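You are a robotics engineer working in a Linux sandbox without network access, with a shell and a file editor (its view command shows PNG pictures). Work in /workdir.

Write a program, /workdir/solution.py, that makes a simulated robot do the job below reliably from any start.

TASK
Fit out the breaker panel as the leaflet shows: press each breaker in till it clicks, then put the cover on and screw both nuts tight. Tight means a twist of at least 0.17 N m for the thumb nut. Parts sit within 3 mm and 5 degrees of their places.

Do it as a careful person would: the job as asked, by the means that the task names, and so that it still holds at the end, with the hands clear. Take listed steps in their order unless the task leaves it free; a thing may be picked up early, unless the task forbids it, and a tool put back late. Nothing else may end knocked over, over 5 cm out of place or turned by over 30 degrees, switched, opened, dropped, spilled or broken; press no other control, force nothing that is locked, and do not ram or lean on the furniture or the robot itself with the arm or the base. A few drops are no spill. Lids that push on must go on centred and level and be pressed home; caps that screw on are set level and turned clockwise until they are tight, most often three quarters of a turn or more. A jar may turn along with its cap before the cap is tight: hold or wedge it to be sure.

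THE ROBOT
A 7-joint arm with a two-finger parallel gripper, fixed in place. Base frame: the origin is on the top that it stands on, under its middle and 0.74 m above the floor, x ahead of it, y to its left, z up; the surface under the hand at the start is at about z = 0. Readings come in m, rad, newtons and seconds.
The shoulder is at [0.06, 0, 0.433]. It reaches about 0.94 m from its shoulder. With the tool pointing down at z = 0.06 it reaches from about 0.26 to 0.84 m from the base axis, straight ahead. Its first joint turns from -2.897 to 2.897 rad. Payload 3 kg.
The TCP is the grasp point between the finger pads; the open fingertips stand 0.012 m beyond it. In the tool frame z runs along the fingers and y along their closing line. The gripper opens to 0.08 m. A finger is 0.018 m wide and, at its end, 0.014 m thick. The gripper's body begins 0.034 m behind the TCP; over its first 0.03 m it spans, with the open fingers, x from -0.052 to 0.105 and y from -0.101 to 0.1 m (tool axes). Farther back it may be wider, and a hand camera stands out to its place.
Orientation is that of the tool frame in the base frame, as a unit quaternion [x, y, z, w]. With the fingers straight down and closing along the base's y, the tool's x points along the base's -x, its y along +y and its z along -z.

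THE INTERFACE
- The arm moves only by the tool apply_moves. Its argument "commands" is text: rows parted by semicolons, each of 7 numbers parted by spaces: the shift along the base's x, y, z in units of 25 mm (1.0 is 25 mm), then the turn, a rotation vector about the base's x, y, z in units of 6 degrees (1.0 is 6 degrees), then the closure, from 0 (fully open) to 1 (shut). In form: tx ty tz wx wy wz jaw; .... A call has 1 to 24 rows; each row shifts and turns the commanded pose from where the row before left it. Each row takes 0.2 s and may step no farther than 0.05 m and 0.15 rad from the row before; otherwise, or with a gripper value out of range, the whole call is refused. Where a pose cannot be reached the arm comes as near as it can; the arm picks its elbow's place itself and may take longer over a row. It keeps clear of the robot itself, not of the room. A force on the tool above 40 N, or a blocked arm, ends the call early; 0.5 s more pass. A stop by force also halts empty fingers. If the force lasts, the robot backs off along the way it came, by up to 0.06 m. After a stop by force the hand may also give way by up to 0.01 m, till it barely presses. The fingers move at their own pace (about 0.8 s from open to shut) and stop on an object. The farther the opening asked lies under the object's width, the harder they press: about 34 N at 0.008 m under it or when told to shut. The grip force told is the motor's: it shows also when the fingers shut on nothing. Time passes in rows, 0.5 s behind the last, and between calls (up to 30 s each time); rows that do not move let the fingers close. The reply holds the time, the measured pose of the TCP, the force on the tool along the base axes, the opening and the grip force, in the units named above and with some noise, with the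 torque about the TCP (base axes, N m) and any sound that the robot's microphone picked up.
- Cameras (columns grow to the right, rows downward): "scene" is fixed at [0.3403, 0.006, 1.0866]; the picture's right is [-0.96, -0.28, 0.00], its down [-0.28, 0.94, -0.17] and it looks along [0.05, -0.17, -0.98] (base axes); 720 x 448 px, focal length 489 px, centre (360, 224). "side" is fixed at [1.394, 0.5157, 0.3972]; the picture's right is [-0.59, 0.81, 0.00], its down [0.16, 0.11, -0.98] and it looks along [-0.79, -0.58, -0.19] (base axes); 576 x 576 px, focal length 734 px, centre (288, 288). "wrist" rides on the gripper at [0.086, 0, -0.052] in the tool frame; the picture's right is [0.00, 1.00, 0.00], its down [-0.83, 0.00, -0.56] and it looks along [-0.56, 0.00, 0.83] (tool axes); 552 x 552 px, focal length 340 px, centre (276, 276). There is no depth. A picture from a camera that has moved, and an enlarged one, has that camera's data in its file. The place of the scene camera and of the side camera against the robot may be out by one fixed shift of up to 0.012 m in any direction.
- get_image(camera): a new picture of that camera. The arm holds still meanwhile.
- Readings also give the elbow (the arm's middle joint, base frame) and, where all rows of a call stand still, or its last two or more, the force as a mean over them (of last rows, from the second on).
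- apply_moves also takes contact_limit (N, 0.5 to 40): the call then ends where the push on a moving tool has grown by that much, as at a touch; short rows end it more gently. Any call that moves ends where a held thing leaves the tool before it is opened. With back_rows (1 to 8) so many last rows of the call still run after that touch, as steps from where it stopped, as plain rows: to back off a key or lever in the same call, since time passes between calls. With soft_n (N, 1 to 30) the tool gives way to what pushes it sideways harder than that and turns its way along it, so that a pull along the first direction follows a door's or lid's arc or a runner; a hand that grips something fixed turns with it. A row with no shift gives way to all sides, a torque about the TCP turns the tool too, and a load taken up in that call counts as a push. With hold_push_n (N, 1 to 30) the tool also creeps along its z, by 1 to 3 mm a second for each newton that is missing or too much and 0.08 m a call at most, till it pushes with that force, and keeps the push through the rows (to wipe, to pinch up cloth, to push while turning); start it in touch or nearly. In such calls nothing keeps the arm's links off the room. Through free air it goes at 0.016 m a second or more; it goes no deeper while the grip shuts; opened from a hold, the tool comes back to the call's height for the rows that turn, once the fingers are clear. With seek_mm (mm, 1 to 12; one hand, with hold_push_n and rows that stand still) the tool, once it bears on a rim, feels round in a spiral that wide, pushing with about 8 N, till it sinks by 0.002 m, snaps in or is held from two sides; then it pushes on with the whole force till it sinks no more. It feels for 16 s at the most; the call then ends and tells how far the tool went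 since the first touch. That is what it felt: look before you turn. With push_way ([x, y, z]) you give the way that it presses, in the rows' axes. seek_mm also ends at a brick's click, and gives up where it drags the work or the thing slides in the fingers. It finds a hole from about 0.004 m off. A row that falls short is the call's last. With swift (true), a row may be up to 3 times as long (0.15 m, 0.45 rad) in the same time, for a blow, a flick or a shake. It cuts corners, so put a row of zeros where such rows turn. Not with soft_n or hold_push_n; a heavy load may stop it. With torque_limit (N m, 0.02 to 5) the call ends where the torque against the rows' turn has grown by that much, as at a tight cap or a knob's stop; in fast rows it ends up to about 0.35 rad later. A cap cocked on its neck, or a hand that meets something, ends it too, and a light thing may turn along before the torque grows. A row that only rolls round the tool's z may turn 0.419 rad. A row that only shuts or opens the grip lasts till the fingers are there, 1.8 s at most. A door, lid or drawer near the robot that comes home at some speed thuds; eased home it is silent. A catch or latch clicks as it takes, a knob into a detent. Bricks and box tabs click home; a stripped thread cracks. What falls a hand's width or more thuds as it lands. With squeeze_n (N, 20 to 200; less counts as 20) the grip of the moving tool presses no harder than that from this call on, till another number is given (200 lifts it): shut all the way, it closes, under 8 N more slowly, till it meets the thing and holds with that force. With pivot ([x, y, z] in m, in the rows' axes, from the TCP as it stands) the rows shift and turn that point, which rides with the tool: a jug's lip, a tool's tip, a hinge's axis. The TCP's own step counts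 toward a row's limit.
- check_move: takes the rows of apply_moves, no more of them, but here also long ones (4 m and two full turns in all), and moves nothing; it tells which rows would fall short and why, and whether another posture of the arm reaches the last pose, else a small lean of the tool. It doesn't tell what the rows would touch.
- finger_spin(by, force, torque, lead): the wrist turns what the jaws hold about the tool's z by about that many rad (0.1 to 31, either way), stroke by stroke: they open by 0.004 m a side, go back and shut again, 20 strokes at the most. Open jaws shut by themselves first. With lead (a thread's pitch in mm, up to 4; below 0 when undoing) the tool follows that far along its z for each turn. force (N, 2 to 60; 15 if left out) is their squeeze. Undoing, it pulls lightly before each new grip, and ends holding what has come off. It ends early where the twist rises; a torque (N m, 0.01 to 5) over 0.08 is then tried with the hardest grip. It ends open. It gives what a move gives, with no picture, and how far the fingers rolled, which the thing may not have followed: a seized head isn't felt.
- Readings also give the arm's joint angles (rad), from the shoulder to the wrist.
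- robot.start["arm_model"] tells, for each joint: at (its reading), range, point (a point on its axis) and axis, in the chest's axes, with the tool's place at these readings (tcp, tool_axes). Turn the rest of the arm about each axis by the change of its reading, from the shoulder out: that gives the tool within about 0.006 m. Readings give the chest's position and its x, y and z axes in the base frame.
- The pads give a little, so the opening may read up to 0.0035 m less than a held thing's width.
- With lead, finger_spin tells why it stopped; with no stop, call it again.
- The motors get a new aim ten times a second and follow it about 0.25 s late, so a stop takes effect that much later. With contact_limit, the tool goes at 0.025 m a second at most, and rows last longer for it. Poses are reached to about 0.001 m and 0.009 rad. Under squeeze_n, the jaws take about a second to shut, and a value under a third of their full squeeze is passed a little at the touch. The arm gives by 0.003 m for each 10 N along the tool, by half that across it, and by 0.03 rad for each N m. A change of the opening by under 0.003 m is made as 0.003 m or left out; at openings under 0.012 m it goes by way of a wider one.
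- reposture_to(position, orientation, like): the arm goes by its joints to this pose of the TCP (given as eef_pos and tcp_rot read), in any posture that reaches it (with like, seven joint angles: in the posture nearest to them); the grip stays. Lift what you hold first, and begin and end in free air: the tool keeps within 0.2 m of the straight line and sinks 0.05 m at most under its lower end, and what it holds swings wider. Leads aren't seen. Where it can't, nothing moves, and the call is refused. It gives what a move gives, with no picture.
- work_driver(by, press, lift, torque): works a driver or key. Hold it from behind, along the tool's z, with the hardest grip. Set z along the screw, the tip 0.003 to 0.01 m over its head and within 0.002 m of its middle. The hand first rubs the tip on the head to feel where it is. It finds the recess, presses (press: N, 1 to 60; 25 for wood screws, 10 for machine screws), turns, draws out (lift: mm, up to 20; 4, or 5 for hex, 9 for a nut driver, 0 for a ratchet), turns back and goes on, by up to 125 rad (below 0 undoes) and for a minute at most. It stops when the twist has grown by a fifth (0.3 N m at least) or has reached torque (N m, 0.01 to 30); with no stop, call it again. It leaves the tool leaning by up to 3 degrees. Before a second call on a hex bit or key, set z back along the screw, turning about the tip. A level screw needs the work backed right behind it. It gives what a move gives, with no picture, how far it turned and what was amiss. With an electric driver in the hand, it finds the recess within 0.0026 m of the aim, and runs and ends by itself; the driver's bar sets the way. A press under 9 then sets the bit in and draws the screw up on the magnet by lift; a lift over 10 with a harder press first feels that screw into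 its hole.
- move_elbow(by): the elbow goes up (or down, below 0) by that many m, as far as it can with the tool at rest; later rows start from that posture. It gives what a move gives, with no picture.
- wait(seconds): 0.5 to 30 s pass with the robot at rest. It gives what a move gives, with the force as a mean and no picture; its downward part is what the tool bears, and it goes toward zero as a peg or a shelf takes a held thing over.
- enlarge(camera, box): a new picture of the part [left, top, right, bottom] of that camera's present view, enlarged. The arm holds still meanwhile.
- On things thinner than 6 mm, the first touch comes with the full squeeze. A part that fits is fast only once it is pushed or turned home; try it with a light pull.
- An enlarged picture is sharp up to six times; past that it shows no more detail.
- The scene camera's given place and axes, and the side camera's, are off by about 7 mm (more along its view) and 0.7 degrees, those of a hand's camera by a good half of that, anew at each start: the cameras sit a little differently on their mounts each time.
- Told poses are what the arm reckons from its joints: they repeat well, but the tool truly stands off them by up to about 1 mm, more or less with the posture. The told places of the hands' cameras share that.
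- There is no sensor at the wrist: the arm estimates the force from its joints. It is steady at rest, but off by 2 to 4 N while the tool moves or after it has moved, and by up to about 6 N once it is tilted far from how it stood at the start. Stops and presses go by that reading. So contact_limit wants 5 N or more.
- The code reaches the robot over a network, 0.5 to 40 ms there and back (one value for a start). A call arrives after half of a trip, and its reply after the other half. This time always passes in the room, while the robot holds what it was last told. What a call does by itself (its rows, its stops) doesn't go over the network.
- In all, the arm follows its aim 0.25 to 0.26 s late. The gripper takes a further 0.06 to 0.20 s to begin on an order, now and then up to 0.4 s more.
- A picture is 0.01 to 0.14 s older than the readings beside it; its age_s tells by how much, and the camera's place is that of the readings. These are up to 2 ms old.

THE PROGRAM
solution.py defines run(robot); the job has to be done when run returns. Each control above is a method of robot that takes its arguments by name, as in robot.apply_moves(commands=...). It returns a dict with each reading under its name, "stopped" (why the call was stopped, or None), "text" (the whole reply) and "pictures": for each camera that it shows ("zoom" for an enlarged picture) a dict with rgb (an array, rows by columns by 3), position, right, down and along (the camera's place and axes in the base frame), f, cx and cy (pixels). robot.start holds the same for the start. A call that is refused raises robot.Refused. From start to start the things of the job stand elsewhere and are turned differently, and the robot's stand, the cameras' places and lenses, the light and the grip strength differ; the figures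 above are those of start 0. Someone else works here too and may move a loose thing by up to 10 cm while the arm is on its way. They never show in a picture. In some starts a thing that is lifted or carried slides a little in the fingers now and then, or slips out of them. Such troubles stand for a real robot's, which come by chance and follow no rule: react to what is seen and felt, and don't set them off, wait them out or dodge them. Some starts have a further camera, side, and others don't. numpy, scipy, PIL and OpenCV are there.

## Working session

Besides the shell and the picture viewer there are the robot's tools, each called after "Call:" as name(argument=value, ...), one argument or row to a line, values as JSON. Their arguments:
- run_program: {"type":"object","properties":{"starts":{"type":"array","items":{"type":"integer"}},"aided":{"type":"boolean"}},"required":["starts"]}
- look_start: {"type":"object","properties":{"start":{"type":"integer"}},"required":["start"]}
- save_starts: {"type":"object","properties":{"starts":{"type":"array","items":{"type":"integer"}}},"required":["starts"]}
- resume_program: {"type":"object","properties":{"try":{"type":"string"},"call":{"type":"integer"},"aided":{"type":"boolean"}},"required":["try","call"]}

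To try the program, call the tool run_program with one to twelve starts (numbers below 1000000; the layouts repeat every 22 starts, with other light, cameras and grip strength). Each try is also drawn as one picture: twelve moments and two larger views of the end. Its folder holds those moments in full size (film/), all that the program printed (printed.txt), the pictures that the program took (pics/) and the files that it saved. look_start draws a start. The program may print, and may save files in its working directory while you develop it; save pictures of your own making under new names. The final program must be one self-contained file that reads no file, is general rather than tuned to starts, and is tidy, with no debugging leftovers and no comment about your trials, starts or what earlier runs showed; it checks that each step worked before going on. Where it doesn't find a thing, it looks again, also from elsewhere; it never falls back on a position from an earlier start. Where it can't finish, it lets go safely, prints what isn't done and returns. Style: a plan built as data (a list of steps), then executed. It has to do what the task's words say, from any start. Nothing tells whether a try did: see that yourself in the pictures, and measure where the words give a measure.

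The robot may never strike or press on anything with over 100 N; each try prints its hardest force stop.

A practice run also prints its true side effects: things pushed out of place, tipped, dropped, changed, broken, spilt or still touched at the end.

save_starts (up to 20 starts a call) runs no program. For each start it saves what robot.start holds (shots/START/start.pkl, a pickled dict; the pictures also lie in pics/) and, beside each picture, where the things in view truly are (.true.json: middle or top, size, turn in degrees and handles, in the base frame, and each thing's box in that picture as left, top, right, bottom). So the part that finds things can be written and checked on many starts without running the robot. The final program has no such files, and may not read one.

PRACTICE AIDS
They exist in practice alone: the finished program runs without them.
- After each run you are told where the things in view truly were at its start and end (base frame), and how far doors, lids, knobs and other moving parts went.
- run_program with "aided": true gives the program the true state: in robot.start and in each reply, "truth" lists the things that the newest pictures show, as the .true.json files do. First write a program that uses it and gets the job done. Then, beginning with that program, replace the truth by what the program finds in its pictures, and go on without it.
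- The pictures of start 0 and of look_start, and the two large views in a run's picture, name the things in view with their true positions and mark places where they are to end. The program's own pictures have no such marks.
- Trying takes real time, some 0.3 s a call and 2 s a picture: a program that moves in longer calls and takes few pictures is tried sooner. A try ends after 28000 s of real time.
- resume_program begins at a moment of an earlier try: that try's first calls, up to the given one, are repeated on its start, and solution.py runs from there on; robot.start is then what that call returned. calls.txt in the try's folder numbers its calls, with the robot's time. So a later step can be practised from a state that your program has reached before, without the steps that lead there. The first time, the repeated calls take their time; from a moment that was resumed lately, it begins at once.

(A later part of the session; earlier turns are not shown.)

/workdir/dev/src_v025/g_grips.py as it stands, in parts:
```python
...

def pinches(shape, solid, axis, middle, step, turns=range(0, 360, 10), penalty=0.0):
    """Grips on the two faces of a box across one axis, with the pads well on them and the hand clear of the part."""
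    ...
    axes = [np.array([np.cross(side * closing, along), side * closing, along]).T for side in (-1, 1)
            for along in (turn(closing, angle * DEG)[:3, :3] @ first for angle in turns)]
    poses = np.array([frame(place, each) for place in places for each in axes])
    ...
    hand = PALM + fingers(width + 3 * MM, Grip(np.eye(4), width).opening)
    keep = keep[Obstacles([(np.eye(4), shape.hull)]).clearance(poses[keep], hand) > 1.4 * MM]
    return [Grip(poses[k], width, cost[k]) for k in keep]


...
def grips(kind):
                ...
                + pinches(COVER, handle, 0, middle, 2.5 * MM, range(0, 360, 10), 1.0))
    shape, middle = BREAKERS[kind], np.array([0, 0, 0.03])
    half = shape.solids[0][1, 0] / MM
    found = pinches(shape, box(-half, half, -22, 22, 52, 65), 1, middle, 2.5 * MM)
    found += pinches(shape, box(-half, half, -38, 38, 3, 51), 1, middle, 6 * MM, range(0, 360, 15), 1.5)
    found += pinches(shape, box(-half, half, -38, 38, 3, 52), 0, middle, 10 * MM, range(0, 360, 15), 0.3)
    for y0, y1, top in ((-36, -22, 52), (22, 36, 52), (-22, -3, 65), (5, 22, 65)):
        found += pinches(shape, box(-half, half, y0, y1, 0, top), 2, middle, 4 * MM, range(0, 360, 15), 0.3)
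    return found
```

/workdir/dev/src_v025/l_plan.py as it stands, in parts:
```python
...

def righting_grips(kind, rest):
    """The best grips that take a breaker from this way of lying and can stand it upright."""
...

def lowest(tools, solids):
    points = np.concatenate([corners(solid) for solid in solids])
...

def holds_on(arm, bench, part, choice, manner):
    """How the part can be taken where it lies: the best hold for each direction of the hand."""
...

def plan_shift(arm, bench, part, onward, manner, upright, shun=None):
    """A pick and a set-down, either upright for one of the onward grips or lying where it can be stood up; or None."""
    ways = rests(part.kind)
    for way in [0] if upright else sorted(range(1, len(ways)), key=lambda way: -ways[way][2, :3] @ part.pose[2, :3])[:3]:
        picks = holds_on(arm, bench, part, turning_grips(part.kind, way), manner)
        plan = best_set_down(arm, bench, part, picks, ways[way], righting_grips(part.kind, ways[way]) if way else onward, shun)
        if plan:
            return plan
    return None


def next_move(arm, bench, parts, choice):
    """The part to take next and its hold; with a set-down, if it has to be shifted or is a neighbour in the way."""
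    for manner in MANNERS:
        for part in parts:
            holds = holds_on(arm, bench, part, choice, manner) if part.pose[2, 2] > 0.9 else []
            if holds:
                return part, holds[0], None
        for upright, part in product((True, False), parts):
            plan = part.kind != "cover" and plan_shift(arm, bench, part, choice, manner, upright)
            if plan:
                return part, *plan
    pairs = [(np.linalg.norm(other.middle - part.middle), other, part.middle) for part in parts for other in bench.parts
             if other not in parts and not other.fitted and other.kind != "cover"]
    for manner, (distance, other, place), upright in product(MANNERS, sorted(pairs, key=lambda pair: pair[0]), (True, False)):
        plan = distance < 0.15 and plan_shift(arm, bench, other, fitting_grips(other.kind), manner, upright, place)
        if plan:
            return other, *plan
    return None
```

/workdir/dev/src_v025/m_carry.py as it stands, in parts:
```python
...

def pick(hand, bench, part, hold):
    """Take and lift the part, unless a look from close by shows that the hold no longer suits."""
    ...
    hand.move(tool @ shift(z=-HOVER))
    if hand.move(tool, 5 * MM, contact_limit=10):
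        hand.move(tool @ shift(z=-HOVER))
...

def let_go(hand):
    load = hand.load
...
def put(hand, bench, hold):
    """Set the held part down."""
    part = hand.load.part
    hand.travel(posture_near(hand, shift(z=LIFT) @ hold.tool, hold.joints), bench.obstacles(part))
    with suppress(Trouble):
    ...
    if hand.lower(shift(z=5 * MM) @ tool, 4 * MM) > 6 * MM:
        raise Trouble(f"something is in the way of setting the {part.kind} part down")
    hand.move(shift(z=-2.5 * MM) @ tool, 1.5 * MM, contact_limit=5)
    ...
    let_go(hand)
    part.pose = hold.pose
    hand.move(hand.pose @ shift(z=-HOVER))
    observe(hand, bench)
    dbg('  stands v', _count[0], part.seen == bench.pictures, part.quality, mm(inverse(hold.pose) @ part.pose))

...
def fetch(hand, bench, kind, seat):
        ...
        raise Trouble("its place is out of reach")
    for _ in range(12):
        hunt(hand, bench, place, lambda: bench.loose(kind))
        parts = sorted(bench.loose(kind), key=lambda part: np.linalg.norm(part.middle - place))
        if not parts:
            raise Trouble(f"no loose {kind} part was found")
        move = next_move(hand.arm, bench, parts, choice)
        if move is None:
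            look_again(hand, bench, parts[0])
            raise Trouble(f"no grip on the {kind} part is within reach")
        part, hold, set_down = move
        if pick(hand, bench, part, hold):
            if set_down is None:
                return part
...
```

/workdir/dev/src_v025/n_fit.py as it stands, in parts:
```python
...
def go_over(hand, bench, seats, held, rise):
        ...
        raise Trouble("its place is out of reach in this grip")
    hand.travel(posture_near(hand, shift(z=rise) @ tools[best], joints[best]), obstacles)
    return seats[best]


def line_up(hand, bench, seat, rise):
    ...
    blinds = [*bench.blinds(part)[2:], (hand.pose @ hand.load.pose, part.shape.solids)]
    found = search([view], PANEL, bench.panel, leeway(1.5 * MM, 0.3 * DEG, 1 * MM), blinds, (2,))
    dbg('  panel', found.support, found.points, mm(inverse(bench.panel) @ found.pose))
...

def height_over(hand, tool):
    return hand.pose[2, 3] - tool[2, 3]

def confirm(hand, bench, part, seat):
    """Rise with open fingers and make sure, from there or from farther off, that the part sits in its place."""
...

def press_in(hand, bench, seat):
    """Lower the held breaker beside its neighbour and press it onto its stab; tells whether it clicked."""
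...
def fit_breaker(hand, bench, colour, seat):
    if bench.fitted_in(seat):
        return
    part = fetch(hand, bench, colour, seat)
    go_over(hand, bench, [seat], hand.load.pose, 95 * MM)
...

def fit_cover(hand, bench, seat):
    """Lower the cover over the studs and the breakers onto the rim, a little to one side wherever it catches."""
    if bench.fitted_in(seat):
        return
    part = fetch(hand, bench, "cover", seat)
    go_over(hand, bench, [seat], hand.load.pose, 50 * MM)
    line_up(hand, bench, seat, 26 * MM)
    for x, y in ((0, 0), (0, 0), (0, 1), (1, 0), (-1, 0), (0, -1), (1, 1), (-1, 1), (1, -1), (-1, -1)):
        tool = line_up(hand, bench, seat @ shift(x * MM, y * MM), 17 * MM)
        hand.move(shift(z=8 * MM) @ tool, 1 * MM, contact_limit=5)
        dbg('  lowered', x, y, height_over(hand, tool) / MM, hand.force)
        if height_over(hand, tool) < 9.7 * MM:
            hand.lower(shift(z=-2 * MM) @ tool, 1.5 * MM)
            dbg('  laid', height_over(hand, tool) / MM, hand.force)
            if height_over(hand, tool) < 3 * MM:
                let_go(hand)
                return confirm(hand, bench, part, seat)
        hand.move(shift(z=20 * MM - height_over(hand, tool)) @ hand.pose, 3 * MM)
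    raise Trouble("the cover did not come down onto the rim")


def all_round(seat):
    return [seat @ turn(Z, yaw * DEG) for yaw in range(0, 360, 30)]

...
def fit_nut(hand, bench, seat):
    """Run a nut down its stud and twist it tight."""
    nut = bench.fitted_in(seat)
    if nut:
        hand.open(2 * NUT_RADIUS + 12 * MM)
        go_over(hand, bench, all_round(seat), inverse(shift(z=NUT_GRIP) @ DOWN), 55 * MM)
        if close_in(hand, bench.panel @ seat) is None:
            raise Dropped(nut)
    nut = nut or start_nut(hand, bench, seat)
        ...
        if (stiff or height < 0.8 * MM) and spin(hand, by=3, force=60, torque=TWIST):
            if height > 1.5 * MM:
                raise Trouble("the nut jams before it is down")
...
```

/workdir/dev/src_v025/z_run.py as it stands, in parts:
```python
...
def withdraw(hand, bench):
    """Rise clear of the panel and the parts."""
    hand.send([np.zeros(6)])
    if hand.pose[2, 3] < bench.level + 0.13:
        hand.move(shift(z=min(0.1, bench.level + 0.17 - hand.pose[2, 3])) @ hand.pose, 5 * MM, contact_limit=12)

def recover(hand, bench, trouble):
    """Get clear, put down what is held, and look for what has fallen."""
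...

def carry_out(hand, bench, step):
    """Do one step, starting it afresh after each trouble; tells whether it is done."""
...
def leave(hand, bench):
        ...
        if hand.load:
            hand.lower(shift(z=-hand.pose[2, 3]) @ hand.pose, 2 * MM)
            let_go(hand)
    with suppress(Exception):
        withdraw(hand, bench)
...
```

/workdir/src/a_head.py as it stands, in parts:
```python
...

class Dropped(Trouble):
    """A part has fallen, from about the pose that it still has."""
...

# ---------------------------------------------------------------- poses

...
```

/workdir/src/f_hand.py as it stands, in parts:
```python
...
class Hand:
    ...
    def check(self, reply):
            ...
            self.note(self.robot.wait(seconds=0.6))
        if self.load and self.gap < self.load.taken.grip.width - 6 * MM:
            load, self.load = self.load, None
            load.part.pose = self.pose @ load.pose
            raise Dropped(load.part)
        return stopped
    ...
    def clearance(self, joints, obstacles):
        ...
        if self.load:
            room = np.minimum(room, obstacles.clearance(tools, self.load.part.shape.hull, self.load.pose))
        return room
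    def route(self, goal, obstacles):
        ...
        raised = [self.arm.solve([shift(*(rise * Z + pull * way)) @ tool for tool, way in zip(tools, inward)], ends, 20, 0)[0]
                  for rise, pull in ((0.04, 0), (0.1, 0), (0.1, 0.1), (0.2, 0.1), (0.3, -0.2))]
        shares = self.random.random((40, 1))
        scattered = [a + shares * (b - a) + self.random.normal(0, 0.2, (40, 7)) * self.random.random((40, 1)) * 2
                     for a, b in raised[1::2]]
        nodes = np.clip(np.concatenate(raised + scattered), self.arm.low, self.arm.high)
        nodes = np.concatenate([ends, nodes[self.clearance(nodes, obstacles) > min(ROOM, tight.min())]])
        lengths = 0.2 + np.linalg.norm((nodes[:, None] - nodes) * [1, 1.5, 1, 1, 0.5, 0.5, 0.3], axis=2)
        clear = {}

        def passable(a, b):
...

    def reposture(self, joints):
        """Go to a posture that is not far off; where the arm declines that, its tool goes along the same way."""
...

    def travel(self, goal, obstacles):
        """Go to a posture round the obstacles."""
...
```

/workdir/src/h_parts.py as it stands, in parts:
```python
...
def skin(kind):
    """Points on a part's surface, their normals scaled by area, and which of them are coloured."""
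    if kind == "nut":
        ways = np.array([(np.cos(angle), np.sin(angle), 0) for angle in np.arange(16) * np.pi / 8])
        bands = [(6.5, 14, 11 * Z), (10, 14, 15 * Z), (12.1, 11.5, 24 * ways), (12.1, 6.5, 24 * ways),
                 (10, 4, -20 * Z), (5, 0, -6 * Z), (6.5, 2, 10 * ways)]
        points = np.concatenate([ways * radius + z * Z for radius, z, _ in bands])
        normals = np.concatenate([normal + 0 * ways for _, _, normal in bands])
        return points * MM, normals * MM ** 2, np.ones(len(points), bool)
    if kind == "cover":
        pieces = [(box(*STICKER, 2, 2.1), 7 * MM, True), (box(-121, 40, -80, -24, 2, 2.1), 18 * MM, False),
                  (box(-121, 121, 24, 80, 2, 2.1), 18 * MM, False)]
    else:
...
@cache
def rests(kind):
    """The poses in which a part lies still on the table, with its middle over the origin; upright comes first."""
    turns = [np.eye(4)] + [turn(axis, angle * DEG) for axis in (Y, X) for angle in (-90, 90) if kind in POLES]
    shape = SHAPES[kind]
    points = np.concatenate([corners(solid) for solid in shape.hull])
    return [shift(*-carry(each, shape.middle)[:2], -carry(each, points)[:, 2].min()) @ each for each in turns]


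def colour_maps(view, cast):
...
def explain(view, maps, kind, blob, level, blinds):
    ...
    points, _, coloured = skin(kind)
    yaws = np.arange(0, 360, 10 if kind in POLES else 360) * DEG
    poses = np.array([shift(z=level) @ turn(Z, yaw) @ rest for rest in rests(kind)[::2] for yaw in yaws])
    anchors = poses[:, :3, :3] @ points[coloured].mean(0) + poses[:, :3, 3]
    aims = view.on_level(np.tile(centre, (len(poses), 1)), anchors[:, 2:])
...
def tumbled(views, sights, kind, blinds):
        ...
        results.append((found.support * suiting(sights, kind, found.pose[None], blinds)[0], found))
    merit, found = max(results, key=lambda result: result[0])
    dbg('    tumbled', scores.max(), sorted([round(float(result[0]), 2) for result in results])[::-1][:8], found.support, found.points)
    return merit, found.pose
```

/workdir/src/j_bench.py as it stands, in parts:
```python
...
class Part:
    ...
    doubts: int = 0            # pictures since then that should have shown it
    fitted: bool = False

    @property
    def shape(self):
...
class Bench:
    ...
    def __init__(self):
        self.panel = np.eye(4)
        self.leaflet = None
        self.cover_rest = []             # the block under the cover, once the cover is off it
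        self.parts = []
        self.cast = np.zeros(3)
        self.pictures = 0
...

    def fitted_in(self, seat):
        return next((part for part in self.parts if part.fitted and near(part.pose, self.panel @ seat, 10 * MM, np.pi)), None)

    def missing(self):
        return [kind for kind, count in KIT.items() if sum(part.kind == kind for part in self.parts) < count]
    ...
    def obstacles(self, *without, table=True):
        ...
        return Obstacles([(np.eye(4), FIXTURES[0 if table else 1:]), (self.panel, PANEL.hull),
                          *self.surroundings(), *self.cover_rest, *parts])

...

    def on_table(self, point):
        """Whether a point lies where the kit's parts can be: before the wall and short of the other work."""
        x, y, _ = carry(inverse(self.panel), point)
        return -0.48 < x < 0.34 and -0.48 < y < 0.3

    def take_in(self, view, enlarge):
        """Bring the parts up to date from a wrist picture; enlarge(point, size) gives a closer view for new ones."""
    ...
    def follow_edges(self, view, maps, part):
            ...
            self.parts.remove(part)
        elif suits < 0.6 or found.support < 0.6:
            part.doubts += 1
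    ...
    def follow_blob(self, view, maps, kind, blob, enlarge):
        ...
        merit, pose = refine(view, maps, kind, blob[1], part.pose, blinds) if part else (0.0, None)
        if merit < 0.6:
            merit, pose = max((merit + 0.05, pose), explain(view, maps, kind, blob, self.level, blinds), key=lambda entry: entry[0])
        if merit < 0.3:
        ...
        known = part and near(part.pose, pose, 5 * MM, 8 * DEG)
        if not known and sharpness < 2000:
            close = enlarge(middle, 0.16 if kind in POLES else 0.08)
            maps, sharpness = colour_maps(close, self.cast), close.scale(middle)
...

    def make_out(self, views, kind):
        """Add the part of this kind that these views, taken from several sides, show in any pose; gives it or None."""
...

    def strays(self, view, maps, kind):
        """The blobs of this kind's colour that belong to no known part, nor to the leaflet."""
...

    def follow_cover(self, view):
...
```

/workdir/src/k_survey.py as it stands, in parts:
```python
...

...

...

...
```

```bash
cd /workdir; python3 - <<'E'
def edit(p,*pairs):
    s=open(p).read()
    for a,b in pairs:
        if isinstance(a,tuple):
            i=s.index(a[0]); j=s.index(a[1],i) if a[1] else len(s); s=s[:i]+b+s[j:]
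        else:
            assert s.count(a)==1,(p,a,s.count(a)); s=s.replace(a,b)
    open(p,'w').write(s)
open('dev/ed.py','w').write('''def edit(p,*pairs):
    p='/workdir/src/'+p; s=open(p).read()
    for a,b in pairs:
        if isinstance(a,tuple):
            i=s.index(a[0]); j=s.index(a[1],i) if a[1] else len(s); s=s[:i]+b+s[j:]
        else:
            assert s.count(a)==1,(p,a,s.count(a)); s=s.replace(a,b)
    open(p,'w').write(s)
''')
exec(open('dev/ed.py').read())
edit('a_head.py',(('class Dropped','# ------'),'''class Lost(Trouble):
    """A part is no longer known to be at the pose that it still has."""

    def __init__(self, part, how):
        super().__init__(f"the {part.kind} part {how}")
        self.part = part


'''))
edit('f_hand.py',
('''        if self.load and self.gap < self.load.taken.grip.width - 6 * MM:''','''        if self.load and ("left the tool" in (stopped or "") or self.gap < self.load.taken.grip.width - 6 * MM):'''),
('raise Dropped(load.part)','raise Lost(load.part, "has fallen")'),
('''            room = np.minimum(room, obstacles.clearance(tools, self.load.part.shape.hull, self.load.pose))''',
 '''            room = np.minimum(room, obstacles.clearance(tools, self.load.part.shape.hull, self.load.pose) * ROOM / LOAD_ROOM)'''),
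('GIVE = ','LOAD_ROOM = 12 * MM      # and round what it carries\nGIVE = '),
('''        nodes = np.clip(np.concatenate(raised + scattered), self.arm.low, self.arm.high)
''','''        direct = [self.arm.solve([shift(z=rise) @ between(*tools, share) for share in (0.25, 0.5, 0.75)],
                                 np.linspace(*ends, 5)[1:4], 20, 0)[0] for rise in (0, 0.015, 0.04)]
        nodes = np.clip(np.concatenate(raised + direct + scattered), self.arm.low, self.arm.high)
'''),
('''for rise, pull in ((0.04, 0), (0.1, 0), (0.1, 0.1), (0.2, 0.1), (0.3, -0.2))]''','''for rise, pull in ((0.04, 0), (0.1, 0), (0.1, 0.1), (0.2, 0.1), (0.3, -0.2), (0.02, 0), (0.065, 0))]'''),
('raised[1::2]','raised[1:4:2]'),
('''        clear = {}
''','''        if self.load:      # is carried low, as it may fall
            lengths *= 1 + 12 * np.maximum(self.arm.tools((nodes[:, None] + nodes) / 2)[:, 2, 3] - 0.1, 0).reshape(lengths.shape)
        clear = {}
'''),
(('    def reposture(','    def travel('),'''    def reposture(self, joints, halvings=4):
        """Go to a posture that is not far off, in smaller steps where the arm declines that."""
        tool = self.arm.tools(joints)[0]
        try:
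            stopped = self.check(self.robot.reposture_to(position=tool[:3, 3].tolist(), like=joints.tolist(),
                                                         orientation=Rotation.from_matrix(tool[:3, :3]).as_quat().tolist()))
        except self.robot.Refused as refusal:
            dbg('Refused', halvings, self.joints, joints) if halvings < 3 else None
            if not halvings:
                raise Trouble(f"the arm declines its way: {refusal}") from None
            self.reposture((self.joints + joints) / 2, halvings - 1)
            return self.reposture(joints, halvings - 1)
        if stopped:
            raise Trouble(f"the arm was stopped on its way: {stopped}")

'''))
edit('g_grips.py',
('def pinches(shape, solid, axis, middle, step, turns=range(0, 360, 10), penalty=0.0):','def pinches(shape, solid, axis, middle, step, turns=10, penalty=0.0, room=1.4 * MM):'),
('for angle in turns)','for angle in range(0, 360, turns))'),
('> 1.4 * MM]','> room]'),
(('    if kind == "nut":','    shape, middle = BREAKERS'),'''    if kind == "nut":
        ways = [(yaw, lean, back) for yaw in range(0, 360, 10) for lean in range(-30, 31, 5) for back in (5.5, 7.5, 10, 12)]
        ways += [(yaw, side * lean, back) for yaw in range(0, 360, 15) for lean in range(40, 181, 10) for side in (-1, 1)
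                 for back in (5.5, 7.5, 9.5)]
        return [Grip(shift(z=9 * MM) @ turn(Z, yaw * DEG) @ turn(Y, lean * DEG) @ shift(z=back * MM) @ DOWN, 2 * NUT_RADIUS,
                     min(lean ** 2 / 600, 2) + 0.1 * (back - 5.5) + 0.5 * (back > 11)) for yaw, lean, back in ways]
    if kind == "cover":
        handle, middle = COVER.solids[-1], np.array([0, HANDLE_Y, 0.012])
        return [grip for axis in (0, 1) for grip in pinches(COVER, handle, axis, middle, 2.5 * MM, 10, 1 - axis, 3 * MM)]
'''),
('6 * MM, range(0, 360, 15), 1.5)','6 * MM, 15, 1.5)'),('10 * MM, range(0, 360, 15), 0.3)','10 * MM, 15, 0.3)'),('4 * MM, range(0, 360, 15), 0.3)','4 * MM, 15, 0.3)'))
edit('h_parts.py',
(('def rests(kind)','    shape = SHAPES[kind]\n    points'),'''def rests(kind):
    """The poses in which a part may be let go on the table, with its middle over the origin; upright comes first.

    The hand can't turn a nut by a full quarter turn, so the nut falls the last bit by itself.
    """
    turns = [np.eye(4)] + ([turn(axis, angle * DEG) for axis in (Y, X) for angle in (-90, 90)] if kind in POLES
                           else [turn(Y, angle * DEG) for angle in (15, 105)])
'''),
('''    yaws = np.arange(0, 360, 10 if kind in POLES else 360) * DEG
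    poses = np.array([shift(z=level) @ turn(Z, yaw) @ rest for rest in rests(kind)[::2] for yaw in yaws])
''','''    ways = product(rests(kind)[::2], range(0, 360, 10)) if kind in POLES else [(rests(kind)[0], 0)]
    poses = np.array([shift(z=level) @ turn(Z, yaw * DEG) @ rest for rest, yaw in ways])
'''),
(('    merit, found = max(results',None),'''    merit, found = max(results, key=lambda result: result[0])
    dbg('    tumbled', scores.max(), sorted([round(float(result[0]), 2) for result in results])[::-1][:8], found.support, found.points)
    return merit, settled(views, kind, found.pose, blinds)


def settled(views, kind, pose, blinds):
    """The pose fitted once more; it is made level if the pictures agree with that."""
    shape = SHAPES[kind]
    free = fit(views, shape, pose, leeway(5 * MM, 4 * DEG, 5 * MM, 4 * DEG), blinds, 2 * MM)
    up = max((side * axis for axis in free.pose[:3, :3].T[2 * (kind == "nut"):] for side in (-1, 1)), key=lambda axis: axis[2])
    if up[2] < np.cos((15 if kind == "nut" else 1 if kind == "cover" else 5) * DEG):
        return free.pose
    upright = nudged(free.pose @ shift(*shape.middle), np.r_[0, 0, 0, np.cross(up, Z)]) @ shift(*-shape.middle)
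    level = fit(views, shape, upright, leeway(5 * MM, 4 * DEG, 5 * MM, 0.05 * DEG), blinds, 2 * MM)
    return level.pose if level.support > free.support - 0.08 else free.pose


'''))
edit('j_bench.py',
('    fitted: bool = False\n','    fitted: bool = False\n    astray: bool = False       # it does not lie flat on the table, so one picture does not tell its pose\n'),
('''        self.parts = []
''','''        self.bumps = []                  # where something unseen was felt
        self.parts = []
'''),
(('    def fitted_in','    def missing'),'''    def part_in(self, seat):
        return next((part for part in self.parts if near(part.pose, self.panel @ seat, 10 * MM, np.pi)), None)

    def intruders(self):
        """The loose parts that lie in the panel or on it."""
        return [part for part in self.parts if not part.fitted
                and (np.abs(carry(inverse(self.panel), part.middle)[:2]) < PANEL.hull[4][1, :2]).all()]

'''),
('*self.cover_rest, *parts','*self.cover_rest, *self.bumps, *parts'),
('def on_table(self, point):','def on_table(self, point, slack=0.0):'),
('-0.48 < x < 0.34 and','-0.48 < x < 0.34 + slack and'),
('elif suits < 0.6 or found.support < 0.6:','elif suits < 0.6 or found.support < (0.45 if part.astray else 0.6):'),
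('''        if merit < 0.6:
            merit, pose = max((merit + 0.05''','''        if merit < 0.6 and not (part and part.astray):
            merit, pose = max((merit + 0.05'''),
('''        if not known and sharpness < 2000:
''','''        if not known and (part and part.astray or not self.may_lie(kind, pose)):
            return
        if not known and sharpness < 2000:
'''),
('''    def take_in(self''','''    def may_lie(self, kind, pose):
        """Whether a part at this pose on the table would stay out of the panel."""
        return Obstacles([(self.panel, PANEL.hull[:5])]).clearance(pose, SHAPES[kind].hull)[0] > -6 * MM

    def take_in(self'''),
(('    def make_out','    def follow_cover'),'''    def strays(self, view, maps, kind):
        """The blobs of this kind's colour that belong to no known part, nor to the leaflet."""
        alike = [other for other in KIT if maps[other] is maps[kind]]
        leaflet = [] if self.leaflet is None else [(self.leaflet, LEAFLET.solids)]
        return [blob for blob in blobs(view, maps[kind]) for spot in [view.on_level(blob[0], self.level + 0.03)]
                if self.on_table(spot, 0.15 * (kind == "cover")) and view.shows(spot[None], leaflet)[0]
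                and not any(self.owner(view, other, blob[0]) for other in alike)]

    def make_out(self, views, kind):
        """Add the part of this kind that these views, taken from several sides, show in any pose; gives it or None."""
        sights = [Sight(view, maps, blob) for view in views for maps in [colour_maps(view, self.cast)]
                  for blob in self.strays(view, maps, kind)]
        groups = [group for group in groupings(sights) if -5 * MM < crossing(group)[0][2] - self.level < 0.16]
        dbg('   groups', len(sights), [(len(group), crossing(group)[0].round(3)) for group in groups])
        merit, pose = max((tumbled(views, group, kind, self.blinds()) for group in groups[:4]),
                          key=lambda entry: entry[0], default=(0, None))
        if merit < 0.42:
            return None
        flat_down = any(pose[2, :3] @ rest[2, :3] > 0.9995 and abs(pose[2, 3] - self.level - rest[2, 3]) < 2 * MM for rest in rests(kind))
        self.parts.append(Part(kind, pose, 1.0, self.pictures, astray=not flat_down))
        dbg('   made out', kind, merit, flat_down, self.parts[-1].middle, np.degrees(np.arccos(min(1, pose[2, 2]))))
        return self.parts[-1]

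'''),
('''        if found.support < 0.75 and view.shows(around[None])[0]:''','''        if found.support < 0.75 and view.shows(around[None])[0] and not (part and part.astray):'''))
edit('k_survey.py',
(('def look_round','def lookout'),''),
('''    hunt(hand, bench, bench.panel[:3, 3], lambda: not bench.missing())
''','''    for kind in KIT:
        while kind in bench.missing() and hunt(hand, bench, kind, carry(bench.panel, (-0.18, -0.15, 0))):
            pass
'''),
(('def hunt',None),'''def study(hand, bench, kind, place):
    """Look at a place from three sides for a part that lies there anyhow; gives the part or None."""
    views = []
    for _ in range(3):
        view = go_and_look(hand, bench, place, 0.32 if kind == "cover" else 0.23, (5, 17, 34), views)
        if view:
            views.append(hand.zoom(view, place, 0.11) if kind == "nut" else view)
    return bench.make_out(views, kind)


def hunt(hand, bench, kind, around):
    """Look the table over, beginning at a point, for one more part of this kind; gives the part or None."""
    around = np.r_[around[:2], bench.level + 0.03]
    spots = carry(bench.panel, [(x, y, 0) for x in (-0.36, -0.18, 0, 0.2) for y in (-0.33, -0.16, 0, 0.14)])
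    tried = []
    for spot in [around, *sorted(spots, key=lambda spot: np.linalg.norm(spot - around))]:
        view = go_and_look(hand, bench, spot, 0.32)
        blobs_seen = bench.strays(view, colour_maps(view, bench.cast), kind) if view else []
        places = sorted((view.on_level(pixel, around[2]) for pixel, _ in blobs_seen), key=lambda place: np.linalg.norm(place - around))
        for place in places[:3]:
            if sum(np.linalg.norm(place - other) < 0.03 for other in tried) < 1:
                tried.append(place)
                part = study(hand, bench, kind, place)
                if part:
                    return part
    return None


def look_again(hand, bench, part):
    """Forget a part and find it afresh."""
    if part in bench.parts:
        bench.parts.remove(part)
    return hunt(hand, bench, part.kind, part.middle) if part.kind in bench.missing() else None


'''))
edit('l_plan.py',
(('def righting_grips','def lowest'),'''def righting_grips(kind, way):
    """The best grips that take a part from this way of lying and can stand it upright, or a nut more nearly so."""
    rest, best = rests(kind)[way], {}
    choice = standing_grips(turning_grips(kind, 0 if kind in POLES else way), rest)
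    for grip in sorted(choice, key=lambda grip: grip.cost + 2 * grip.pose[2, 2]):
        if grip.width < 70 * MM and rest[2, :3] @ grip.pose[:3, 2] < -0.6:
            best.setdefault(tuple(np.sign(grip.pose[:3, 1].round(1))), grip)
    return list(best.values())


'''),
(('def plan_shift','def next_move'),'''def plan_shift(arm, bench, part, onward, manner, upright, shun=None):
    """A pick and a set-down, either upright for one of the onward grips or lying where it can be stood up; or None."""
    ways = rests(part.kind)
    lying = sorted(range(1, len(ways)), key=lambda way: -ways[way][2, :3] @ part.pose[2, :3])[:3]
    if part.kind == "nut":
        lying = [way for way in range(1, len(ways)) if ways[way][2, 2] > part.pose[2, 2] + 0.3]
    for way in [0] if upright else lying:
        picks = holds_on(arm, bench, part, turning_grips(part.kind, way), manner)
        plan = best_set_down(arm, bench, part, picks, ways[way], righting_grips(part.kind, way) if way else onward, shun)
        if plan:
            return plan
    return None


def clear_away(arm, bench, others):
    """One of these parts, each given with a place to be shunned, with its hold and its set-down; or None."""
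    for manner, (other, place), upright in product(MANNERS, others, (True, False)):
        plan = other.kind != "cover" and plan_shift(arm, bench, other, fitting_grips(other.kind), manner, upright, place)
        if plan:
            return other, *plan
    return None


'''),
('holds_on(arm, bench, part, choice, manner) if part.pose[2, 2] > 0.9 else []','holds_on(arm, bench, part, choice, manner)'),
(('    pairs = [(np.linalg',None),'''    pairs = [(np.linalg.norm(other.middle - part.middle), other, part.middle) for part in parts for other in bench.parts
             if other not in parts and not other.fitted]
    return clear_away(arm, bench, [pair[1:] for pair in sorted(pairs, key=lambda pair: pair[0]) if pair[0] < 0.15])


'''))
edit('m_carry.py',
(('def pick(','def let_go'),'''def way_up(hand, bench):
    """The shift, straight up if it may be, that takes the held part clear of what it lies on or among."""
    load, obstacles = hand.load, bench.obstacles(hand.load.part)
    slants = [np.zeros(2)] + [slope * np.array([np.cos(angle), np.sin(angle)]) for slope in (0.3, 0.7) for angle in np.arange(8) * np.pi / 4]
    choice = []
    for slant in slants:
        shifts = np.array([shift(*slant * rise, rise) for rise in np.arange(5, 125, 5) * MM])
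        room = np.minimum(obstacles.clearance(shifts @ hand.pose, load.part.shape.hull, load.pose),
                          obstacles.clearance(shifts @ hand.pose, PALM + fingers(hand.gap)))
        end = min(np.flatnonzero((room > LOAD_ROOM) & (shifts[:, 2, 3] > LIFT - MM)), default=len(shifts) - 1)
        choice.append((min(room[:end + 1].min(), -1 * MM) - 2 * MM * np.linalg.norm(slant), shifts[end]))
    return max(choice, key=lambda entry: entry[0])[1]


def pick(hand, bench, part, hold):
    """Take and lift the part, unless a look from close by shows that the hold no longer suits."""
    grip = hold.grip
    dbg('pick', part.kind, 'w', grip.width, 'lean', np.arccos(min(1, -hold.tool[2, 2])) / DEG, 'cost', hold.cost, 'play', grip.play, 'roll', hold.roll, 'at', part.middle, 'astray' * part.astray)
    hand.open(grip.opening)
    hand.travel(posture_near(hand, hold.tool @ shift(z=-HOVER), hold.joints), bench.obstacles())
    observe(hand, bench)
    dbg('  hover v', _count[0], part.seen == bench.pictures, part.quality, mm(inverse(hold.pose) @ part.pose))
    if part.seen < bench.pictures:
        look_again(hand, bench, part)
        return False
    tool = replace(hold, pose=part.pose).tool
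    if not near(part.pose, hold.pose, 4 * MM, 5 * DEG) or bench.obstacles(part, table=False).clearance(tool, grip.hand)[0] < 0:
        return False
    hand.move(tool @ shift(z=-HOVER))
    if hand.lower(tool, 5 * MM, 9) and not near(hand.pose, tool, 1.5 * MM, 1):
        hand.move(tool @ shift(z=-HOVER))
        raise Lost(part, "was not reached, as the hand met something")
    hand.shut()
    dbg('  shut', hand.gap, hand.reply['gripper_force'], hand.force, mm(inverse(tool) @ hand.pose))
    if abs(hand.gap + 1 * MM - grip.width) > 3 * MM:
        hand.open(grip.opening)
        hand.move(tool @ shift(z=-HOVER))
        raise Lost(part, "is not between the fingers")
    hand.load = Load(part, inverse(grip.pose), Hold(grip, part.pose, hold.cost, hand.joints))
    if part.kind == "cover" and not bench.cover_rest:
        bench.cover_rest = [(part.pose, [COVER_REST])]
    lift = way_up(hand, bench)
    dbg('  lift', lift[:3, 3]) if lift[2, 3] > 0.051 or lift[0, 3] or lift[1, 3] else None
    if hand.move(lift @ tool, stride=8 * MM):
        hand.open(grip.opening)
        raise Lost(part, "does not come up")
    regard_load(hand)
    return True


'''.replace("if hand.lower(tool, 5 * MM, 9) and not near(hand.pose, tool, 1.5 * MM, 1):","if hand.move(tool, 5 * MM, contact_limit=10):")),
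('''        raise Trouble(f"something is in the way''','''        bench.bumps.append((levelled(hold.pose), [box(-30, 30, -30, 30, 0, 50)]))
        raise Trouble(f"something is in the way'''),
('''    part.pose = hold.pose
    hand.move(hand.pose @ shift(z=-HOVER))
    observe(hand, bench)
''','''    part.pose, part.astray = hold.pose, part.astray and hold.pose is taken
    hand.move(hand.pose @ shift(z=-HOVER))
    if part.astray or part.kind == "nut" and hold.pose[2, 2] < 0.99:
        look_again(hand, bench, part)
        return
    observe(hand, bench)
'''),
('''    part = hand.load.part
    hand.travel(posture_near(hand, shift(z=LIFT)''','''    part, taken = hand.load.part, hand.load.taken.pose
    hand.travel(posture_near(hand, shift(z=LIFT)'''),
(('    for _ in range(12):','        part, hold, set_down'),'''    for _ in range(12):
        if not bench.loose(kind) and not hunt(hand, bench, kind, place):
            raise Trouble(f"no loose {kind} part was found")
        intruders = bench.intruders()
        parts = sorted(intruders or bench.loose(kind), key=lambda part: np.linalg.norm(part.middle - place))
        if parts[0].kind == kind:
            move = next_move(hand.arm, bench, [part for part in parts if part.kind == kind], choice)
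        else:
            move = clear_away(hand.arm, bench, [(parts[0], None)])
        if move is None:
            raise Lost(parts[0], "offers no grip within reach")
'''))
edit('n_fit.py',
('''    hand.travel(posture_near(hand, shift(z=rise) @ tools[best], joints[best]), obstacles)
''','''    hand.travel(posture_near(hand, shift(z=rise) @ tools[best], joints[best]), obstacles)
    bench.sighted = bench.panel
'''),
(('    found = search([view], PANEL','def height_over'),'''    found = fit([view], PANEL, bench.panel, leeway(1.5 * MM, 0.15 * DEG, 0.6 * MM, 0.05 * DEG), blinds, 2 * MM)
    dbg('  panel', found.support, found.points, mm(inverse(bench.panel) @ found.pose))
    if found.support > 0.8 and found.points > 100:
        bench.sighted = found.pose
    tool = bench.sighted @ seat @ inverse(hand.load.pose)
    hand.lower(shift(z=rise) @ tool, 5 * MM)
    return tool


'''),
(('def confirm','def press_in'),'''def sits(part, goal):
    """Whether a part is within 3 mm of its place all over."""
    hull = part.shape.hull
    outline = [(0, 0, 0), (0, 0, 0.04)] if part.kind == "nut" else corners([np.min(hull, (0, 1)), np.max(hull, (0, 1))])
    return np.linalg.norm(carry(part.pose, outline) - carry(goal, outline), axis=1).max() < 3 * MM


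def confirm(hand, bench, part, seat):
    """Rise with open fingers and make sure, from there or else from several sides, that the part sits in its place."""
    goal = bench.panel @ seat
    slack = leeway(3 * MM, 1e-3, 5 * MM) if part.kind == "nut" else leeway(3 * MM, 3 * DEG, 5 * MM, 3 * DEG)
    hand.move(shift(z=HOVER) @ hand.pose, contact_limit=10)
    found = search([hand.look()], part.shape, goal, slack, bench.blinds(part), (4,))
    dbg('after', part.kind, 'v', _count[0], found.support, found.points, mm(inverse(goal) @ found.pose))
    part.pose = found.pose
    if found.support < 0.55 or not sits(part, goal):
        part = look_again(hand, bench, part)
        if not part or not sits(part, goal):
            raise Trouble("it does not sit in its place")
    part.pose, part.fitted = goal, True


'''),
('''    if bench.fitted_in(seat):
        return
    part = fetch(hand, bench, colour''','''    part = fetch(hand, bench, colour'''),
(('def fit_cover','def all_round'),'''def fit_cover(hand, bench, seat):
    """Lower the cover over the studs and the breakers onto the rim, a little to one side wherever it catches."""
    part = bench.part_in(seat)
    if part and sits(part, bench.panel @ seat):
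        part.pose, part.fitted = bench.panel @ seat, True
        return
    part = fetch(hand, bench, "cover", seat)
    go_over(hand, bench, [seat], hand.load.pose, 38 * MM)
    line_up(hand, bench, seat, 26 * MM)
    for x, y in ((0, 0), (0, 0), (0, 1), (1, 0), (-1, 0), (0, -1), (1, 1), (-1, 1), (1, -1), (-1, -1), (0, 0)):
        tool = line_up(hand, bench, seat @ shift(x * MM, y * MM), 18 * MM)
        hand.move(shift(z=5 * MM) @ tool, 1 * MM, contact_limit=5)
        dbg('  lowered', x, y, height_over(hand, tool) / MM, hand.force)
        if height_over(hand, tool) < 8 * MM:
            break
        hand.move(shift(z=7 * MM) @ hand.pose, 3 * MM)
    hand.lower(shift(z=-2 * MM) @ tool, 1.5 * MM)
    dbg('  laid', height_over(hand, tool) / MM, hand.force)
    let_go(hand)
    confirm(hand, bench, part, seat)


'''),
('hand.load.pose, 50 * MM)\n    line_up(hand, bench, seat, 20','hand.load.pose, 38 * MM)\n    line_up(hand, bench, seat, 20'),
('''    nut = bench.fitted_in(seat)
    if nut:
''','''    nut = bench.part_in(seat)
    if nut:
        nut.fitted = True
'''),
('raise Dropped(nut)','raise Lost(nut, "is not on its stud")'),
('if height > 1.5 * MM:','if height > 2.5 * MM:'))
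edit('j_bench.py',('        self.leaflet = None\n','        self.sighted = self.panel        # the panel as the wrist camera sees it from the arm\'s present posture\n        self.leaflet = None\n'))
edit('z_run.py',
(('def recover','def carry_out'),'''def set_down_here(hand, bench):
    """Lower whatever the shut fingers hold till it bears on something, and let go."""
    hand.lower(shift(z=bench.level + TIP + 3 * MM - hand.pose[2, 3]) @ hand.pose, 3 * MM)
    hand.ease()
    hand.open(hand.gap + 10 * MM)


def recover(hand, bench, trouble):
    """Get clear, put down what is held, and look for what is lost."""
    hand.send([np.zeros(6)] * 4)
    if not hand.load and hand.closure == 1 and hand.gap > 2 * MM:
        set_down_here(hand, bench)
    withdraw(hand, bench)
    if hand.load:
        put_back(hand, bench)
    if isinstance(trouble, Lost):
        look_again(hand, bench, trouble.part)


'''),
('''    hand.send([np.zeros(6)])
    if hand.pose[2, 3] < bench''','''    if hand.pose[2, 3] < bench'''),
('''            hand.lower(shift(z=-hand.pose[2, 3]) @ hand.pose, 2 * MM)
            let_go(hand)
''','''            set_down_here(hand, bench)
'''))
E
python3 dev/build.py rec; cat dev/t_plan.py; (OMP_NUM_THREADS=1 python3 dev/t_any.py nut 3 9 14 > /tmp/a.txt 2>&1 & OMP_NUM_THREADS=1 python3 dev/t_any.py other 3 14 17  > /tmp/b.txt 2>&1; wait); cut -c1-200 /tmp/a.txt /tmp/b.txt | paste - - | head -30
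```

```text
exec(open('/workdir/dev/w.py').read())
for s in map(int,sys.argv[1:]):
    pan,leaf,parts=W[s]; b=Bench(); b.panel=pan; b.leaflet=leaf; b.parts=[Part(k,p) for k,p in parts]; arm=Arm(start(s))
    b.footing+=[p.middle[:2] for p in b.parts]+list(carry(pan,corners(PANEL.hull[4]))[:,:2])
    print('start',s,'leaflet',mm(inverse(pan)@leaf@inverse(LEAFLET_LEAN))[[0,1,5]])
    for step in PLAN[1:]:
        kind=kind_of(step); seat=step.details[-1]
        L=b.loose(kind)
        if not L: continue
        t0=time.time(); choice=grips_for_seat(arm,b,kind,seat); txt='%-6s'%kind; part=L[0]
        for _ in range(5):
            mv=next_move(arm,b,sorted(L,key=lambda p:np.linalg.norm(p.middle-carry(pan,seat[:3,3]))),choice)
            if not mv: txt+=' STUCK'; break
            part,a,c=mv; d='%s(%.2f,%.2f) w%d l%d c%.1f%s%s'%(part.kind[0],*carry(inverse(pan),part.middle)[:2],a.grip.width*1000,lean(a),a.cost,' TIGHT' if a.grip.play<.01 else '',' ROLL' if a.roll else '')
            if c is None: txt+=' FIT '+d; break
            part.pose=c.pose
            txt+=' [%s -> up%s l%d c%.1f dq%.1f]'%(d,'xyz'[np.abs(part.pose[2,:3]).argmax()],lean(c),c.cost,np.abs(a.joints-c.joints).max())
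        part.pose=pan@seat; part.fitted=True
        print('  ',txt,'%.1fs'%(time.time()-t0))
3 nut 21 off [ 0.1  0.1 -0.9] tilt 0 0 5s	3 nut 29 off [-0.1 -0.4 -0.8] tilt 0 0 5s
3 nut 37 off [ 0.5  0.1 -0.6] tilt 0 0 5s	3 nut 45 off [ 0.8 -0.1 -0.9] tilt 0 0 4s
3 nut 54 off [ 0.7  0.1 -0.3] tilt 89 90 4s	3 nut 61 off [-0.  -0.3 -0.7] tilt 0 0 7s
3 nut 69 off [ 0.6 -0.1 -0.8] tilt 0 0 5s	3 nut 78 off [ 0.7 -0.3 -0.4] tilt 0 0 5s
9 nut 21 off [ 1.  -0.6 -0.7] tilt 0 0 4s	9 nut 29 off [ 0.9 -0.1 -0.8] tilt 0 0 5s
9 nut 37 NONE 0	9 nut 45 off [ 0.6 -0.3 -1.2] tilt 0 0 5s
9 nut 53 off [ 0.7  0.1 -0.4] tilt 0 0 5s	9 nut 61 off [ 1.  -0.9  0.2] tilt 0 0 5s
9 nut 69 off [1.3 0.2 0.2] tilt 0 0 5s	9 nut 77 off [ 0.5 -0.  -0.3] tilt 0 0 6s
14 nut 23 off [-1.4  0.8  0.1] tilt 0 0 5s	14 nut 31 off [-0.7  0.5  0.9] tilt 0 0 5s
14 nut 39 off [-0.6  0.5  0.4] tilt 0 0 5s	14 nut 47 off [-1.2  0.4  0.5] tilt 0 0 5s
14 nut 56 off [-1.1  0.5  0.4] tilt 0 0 5s	14 nut 64 off [-0.5  0.6  0.3] tilt 0 0 4s
14 nut 72 off [-0.9  0.7 -0.9] tilt 0 0 5s	14 nut 80 off [-1.   0.9 -2.8] tilt 0 180 5s
3 green 98 off [ 0.9 -0.4 -0.6] tilt 85 85 10s	3 blue 104 off [ 0.8 -0.1 -0.6] tilt 90 90 10s
3 cover 110 off [ 1.3 -0.3 -0.7] tilt 20 21 20s	14 green 96 off [-0.3  0.4 -0.5] tilt 78 79 7s
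14 blue 102 off [-0.3  0.1  0. ] tilt 90 90 10s	14 cover 108 off [ 0.1  0.3 -0.3] tilt 5 5 20s
17 yellow 78 off [-0.7 -0.7 -1.2] tilt 51 51 12s	17 blue 84 off [-0.  -0.1  0.2] tilt 90 90 7s
17 cover 91 off [-0.6 -0.2 -0.4] tilt 24 24 10s	
```

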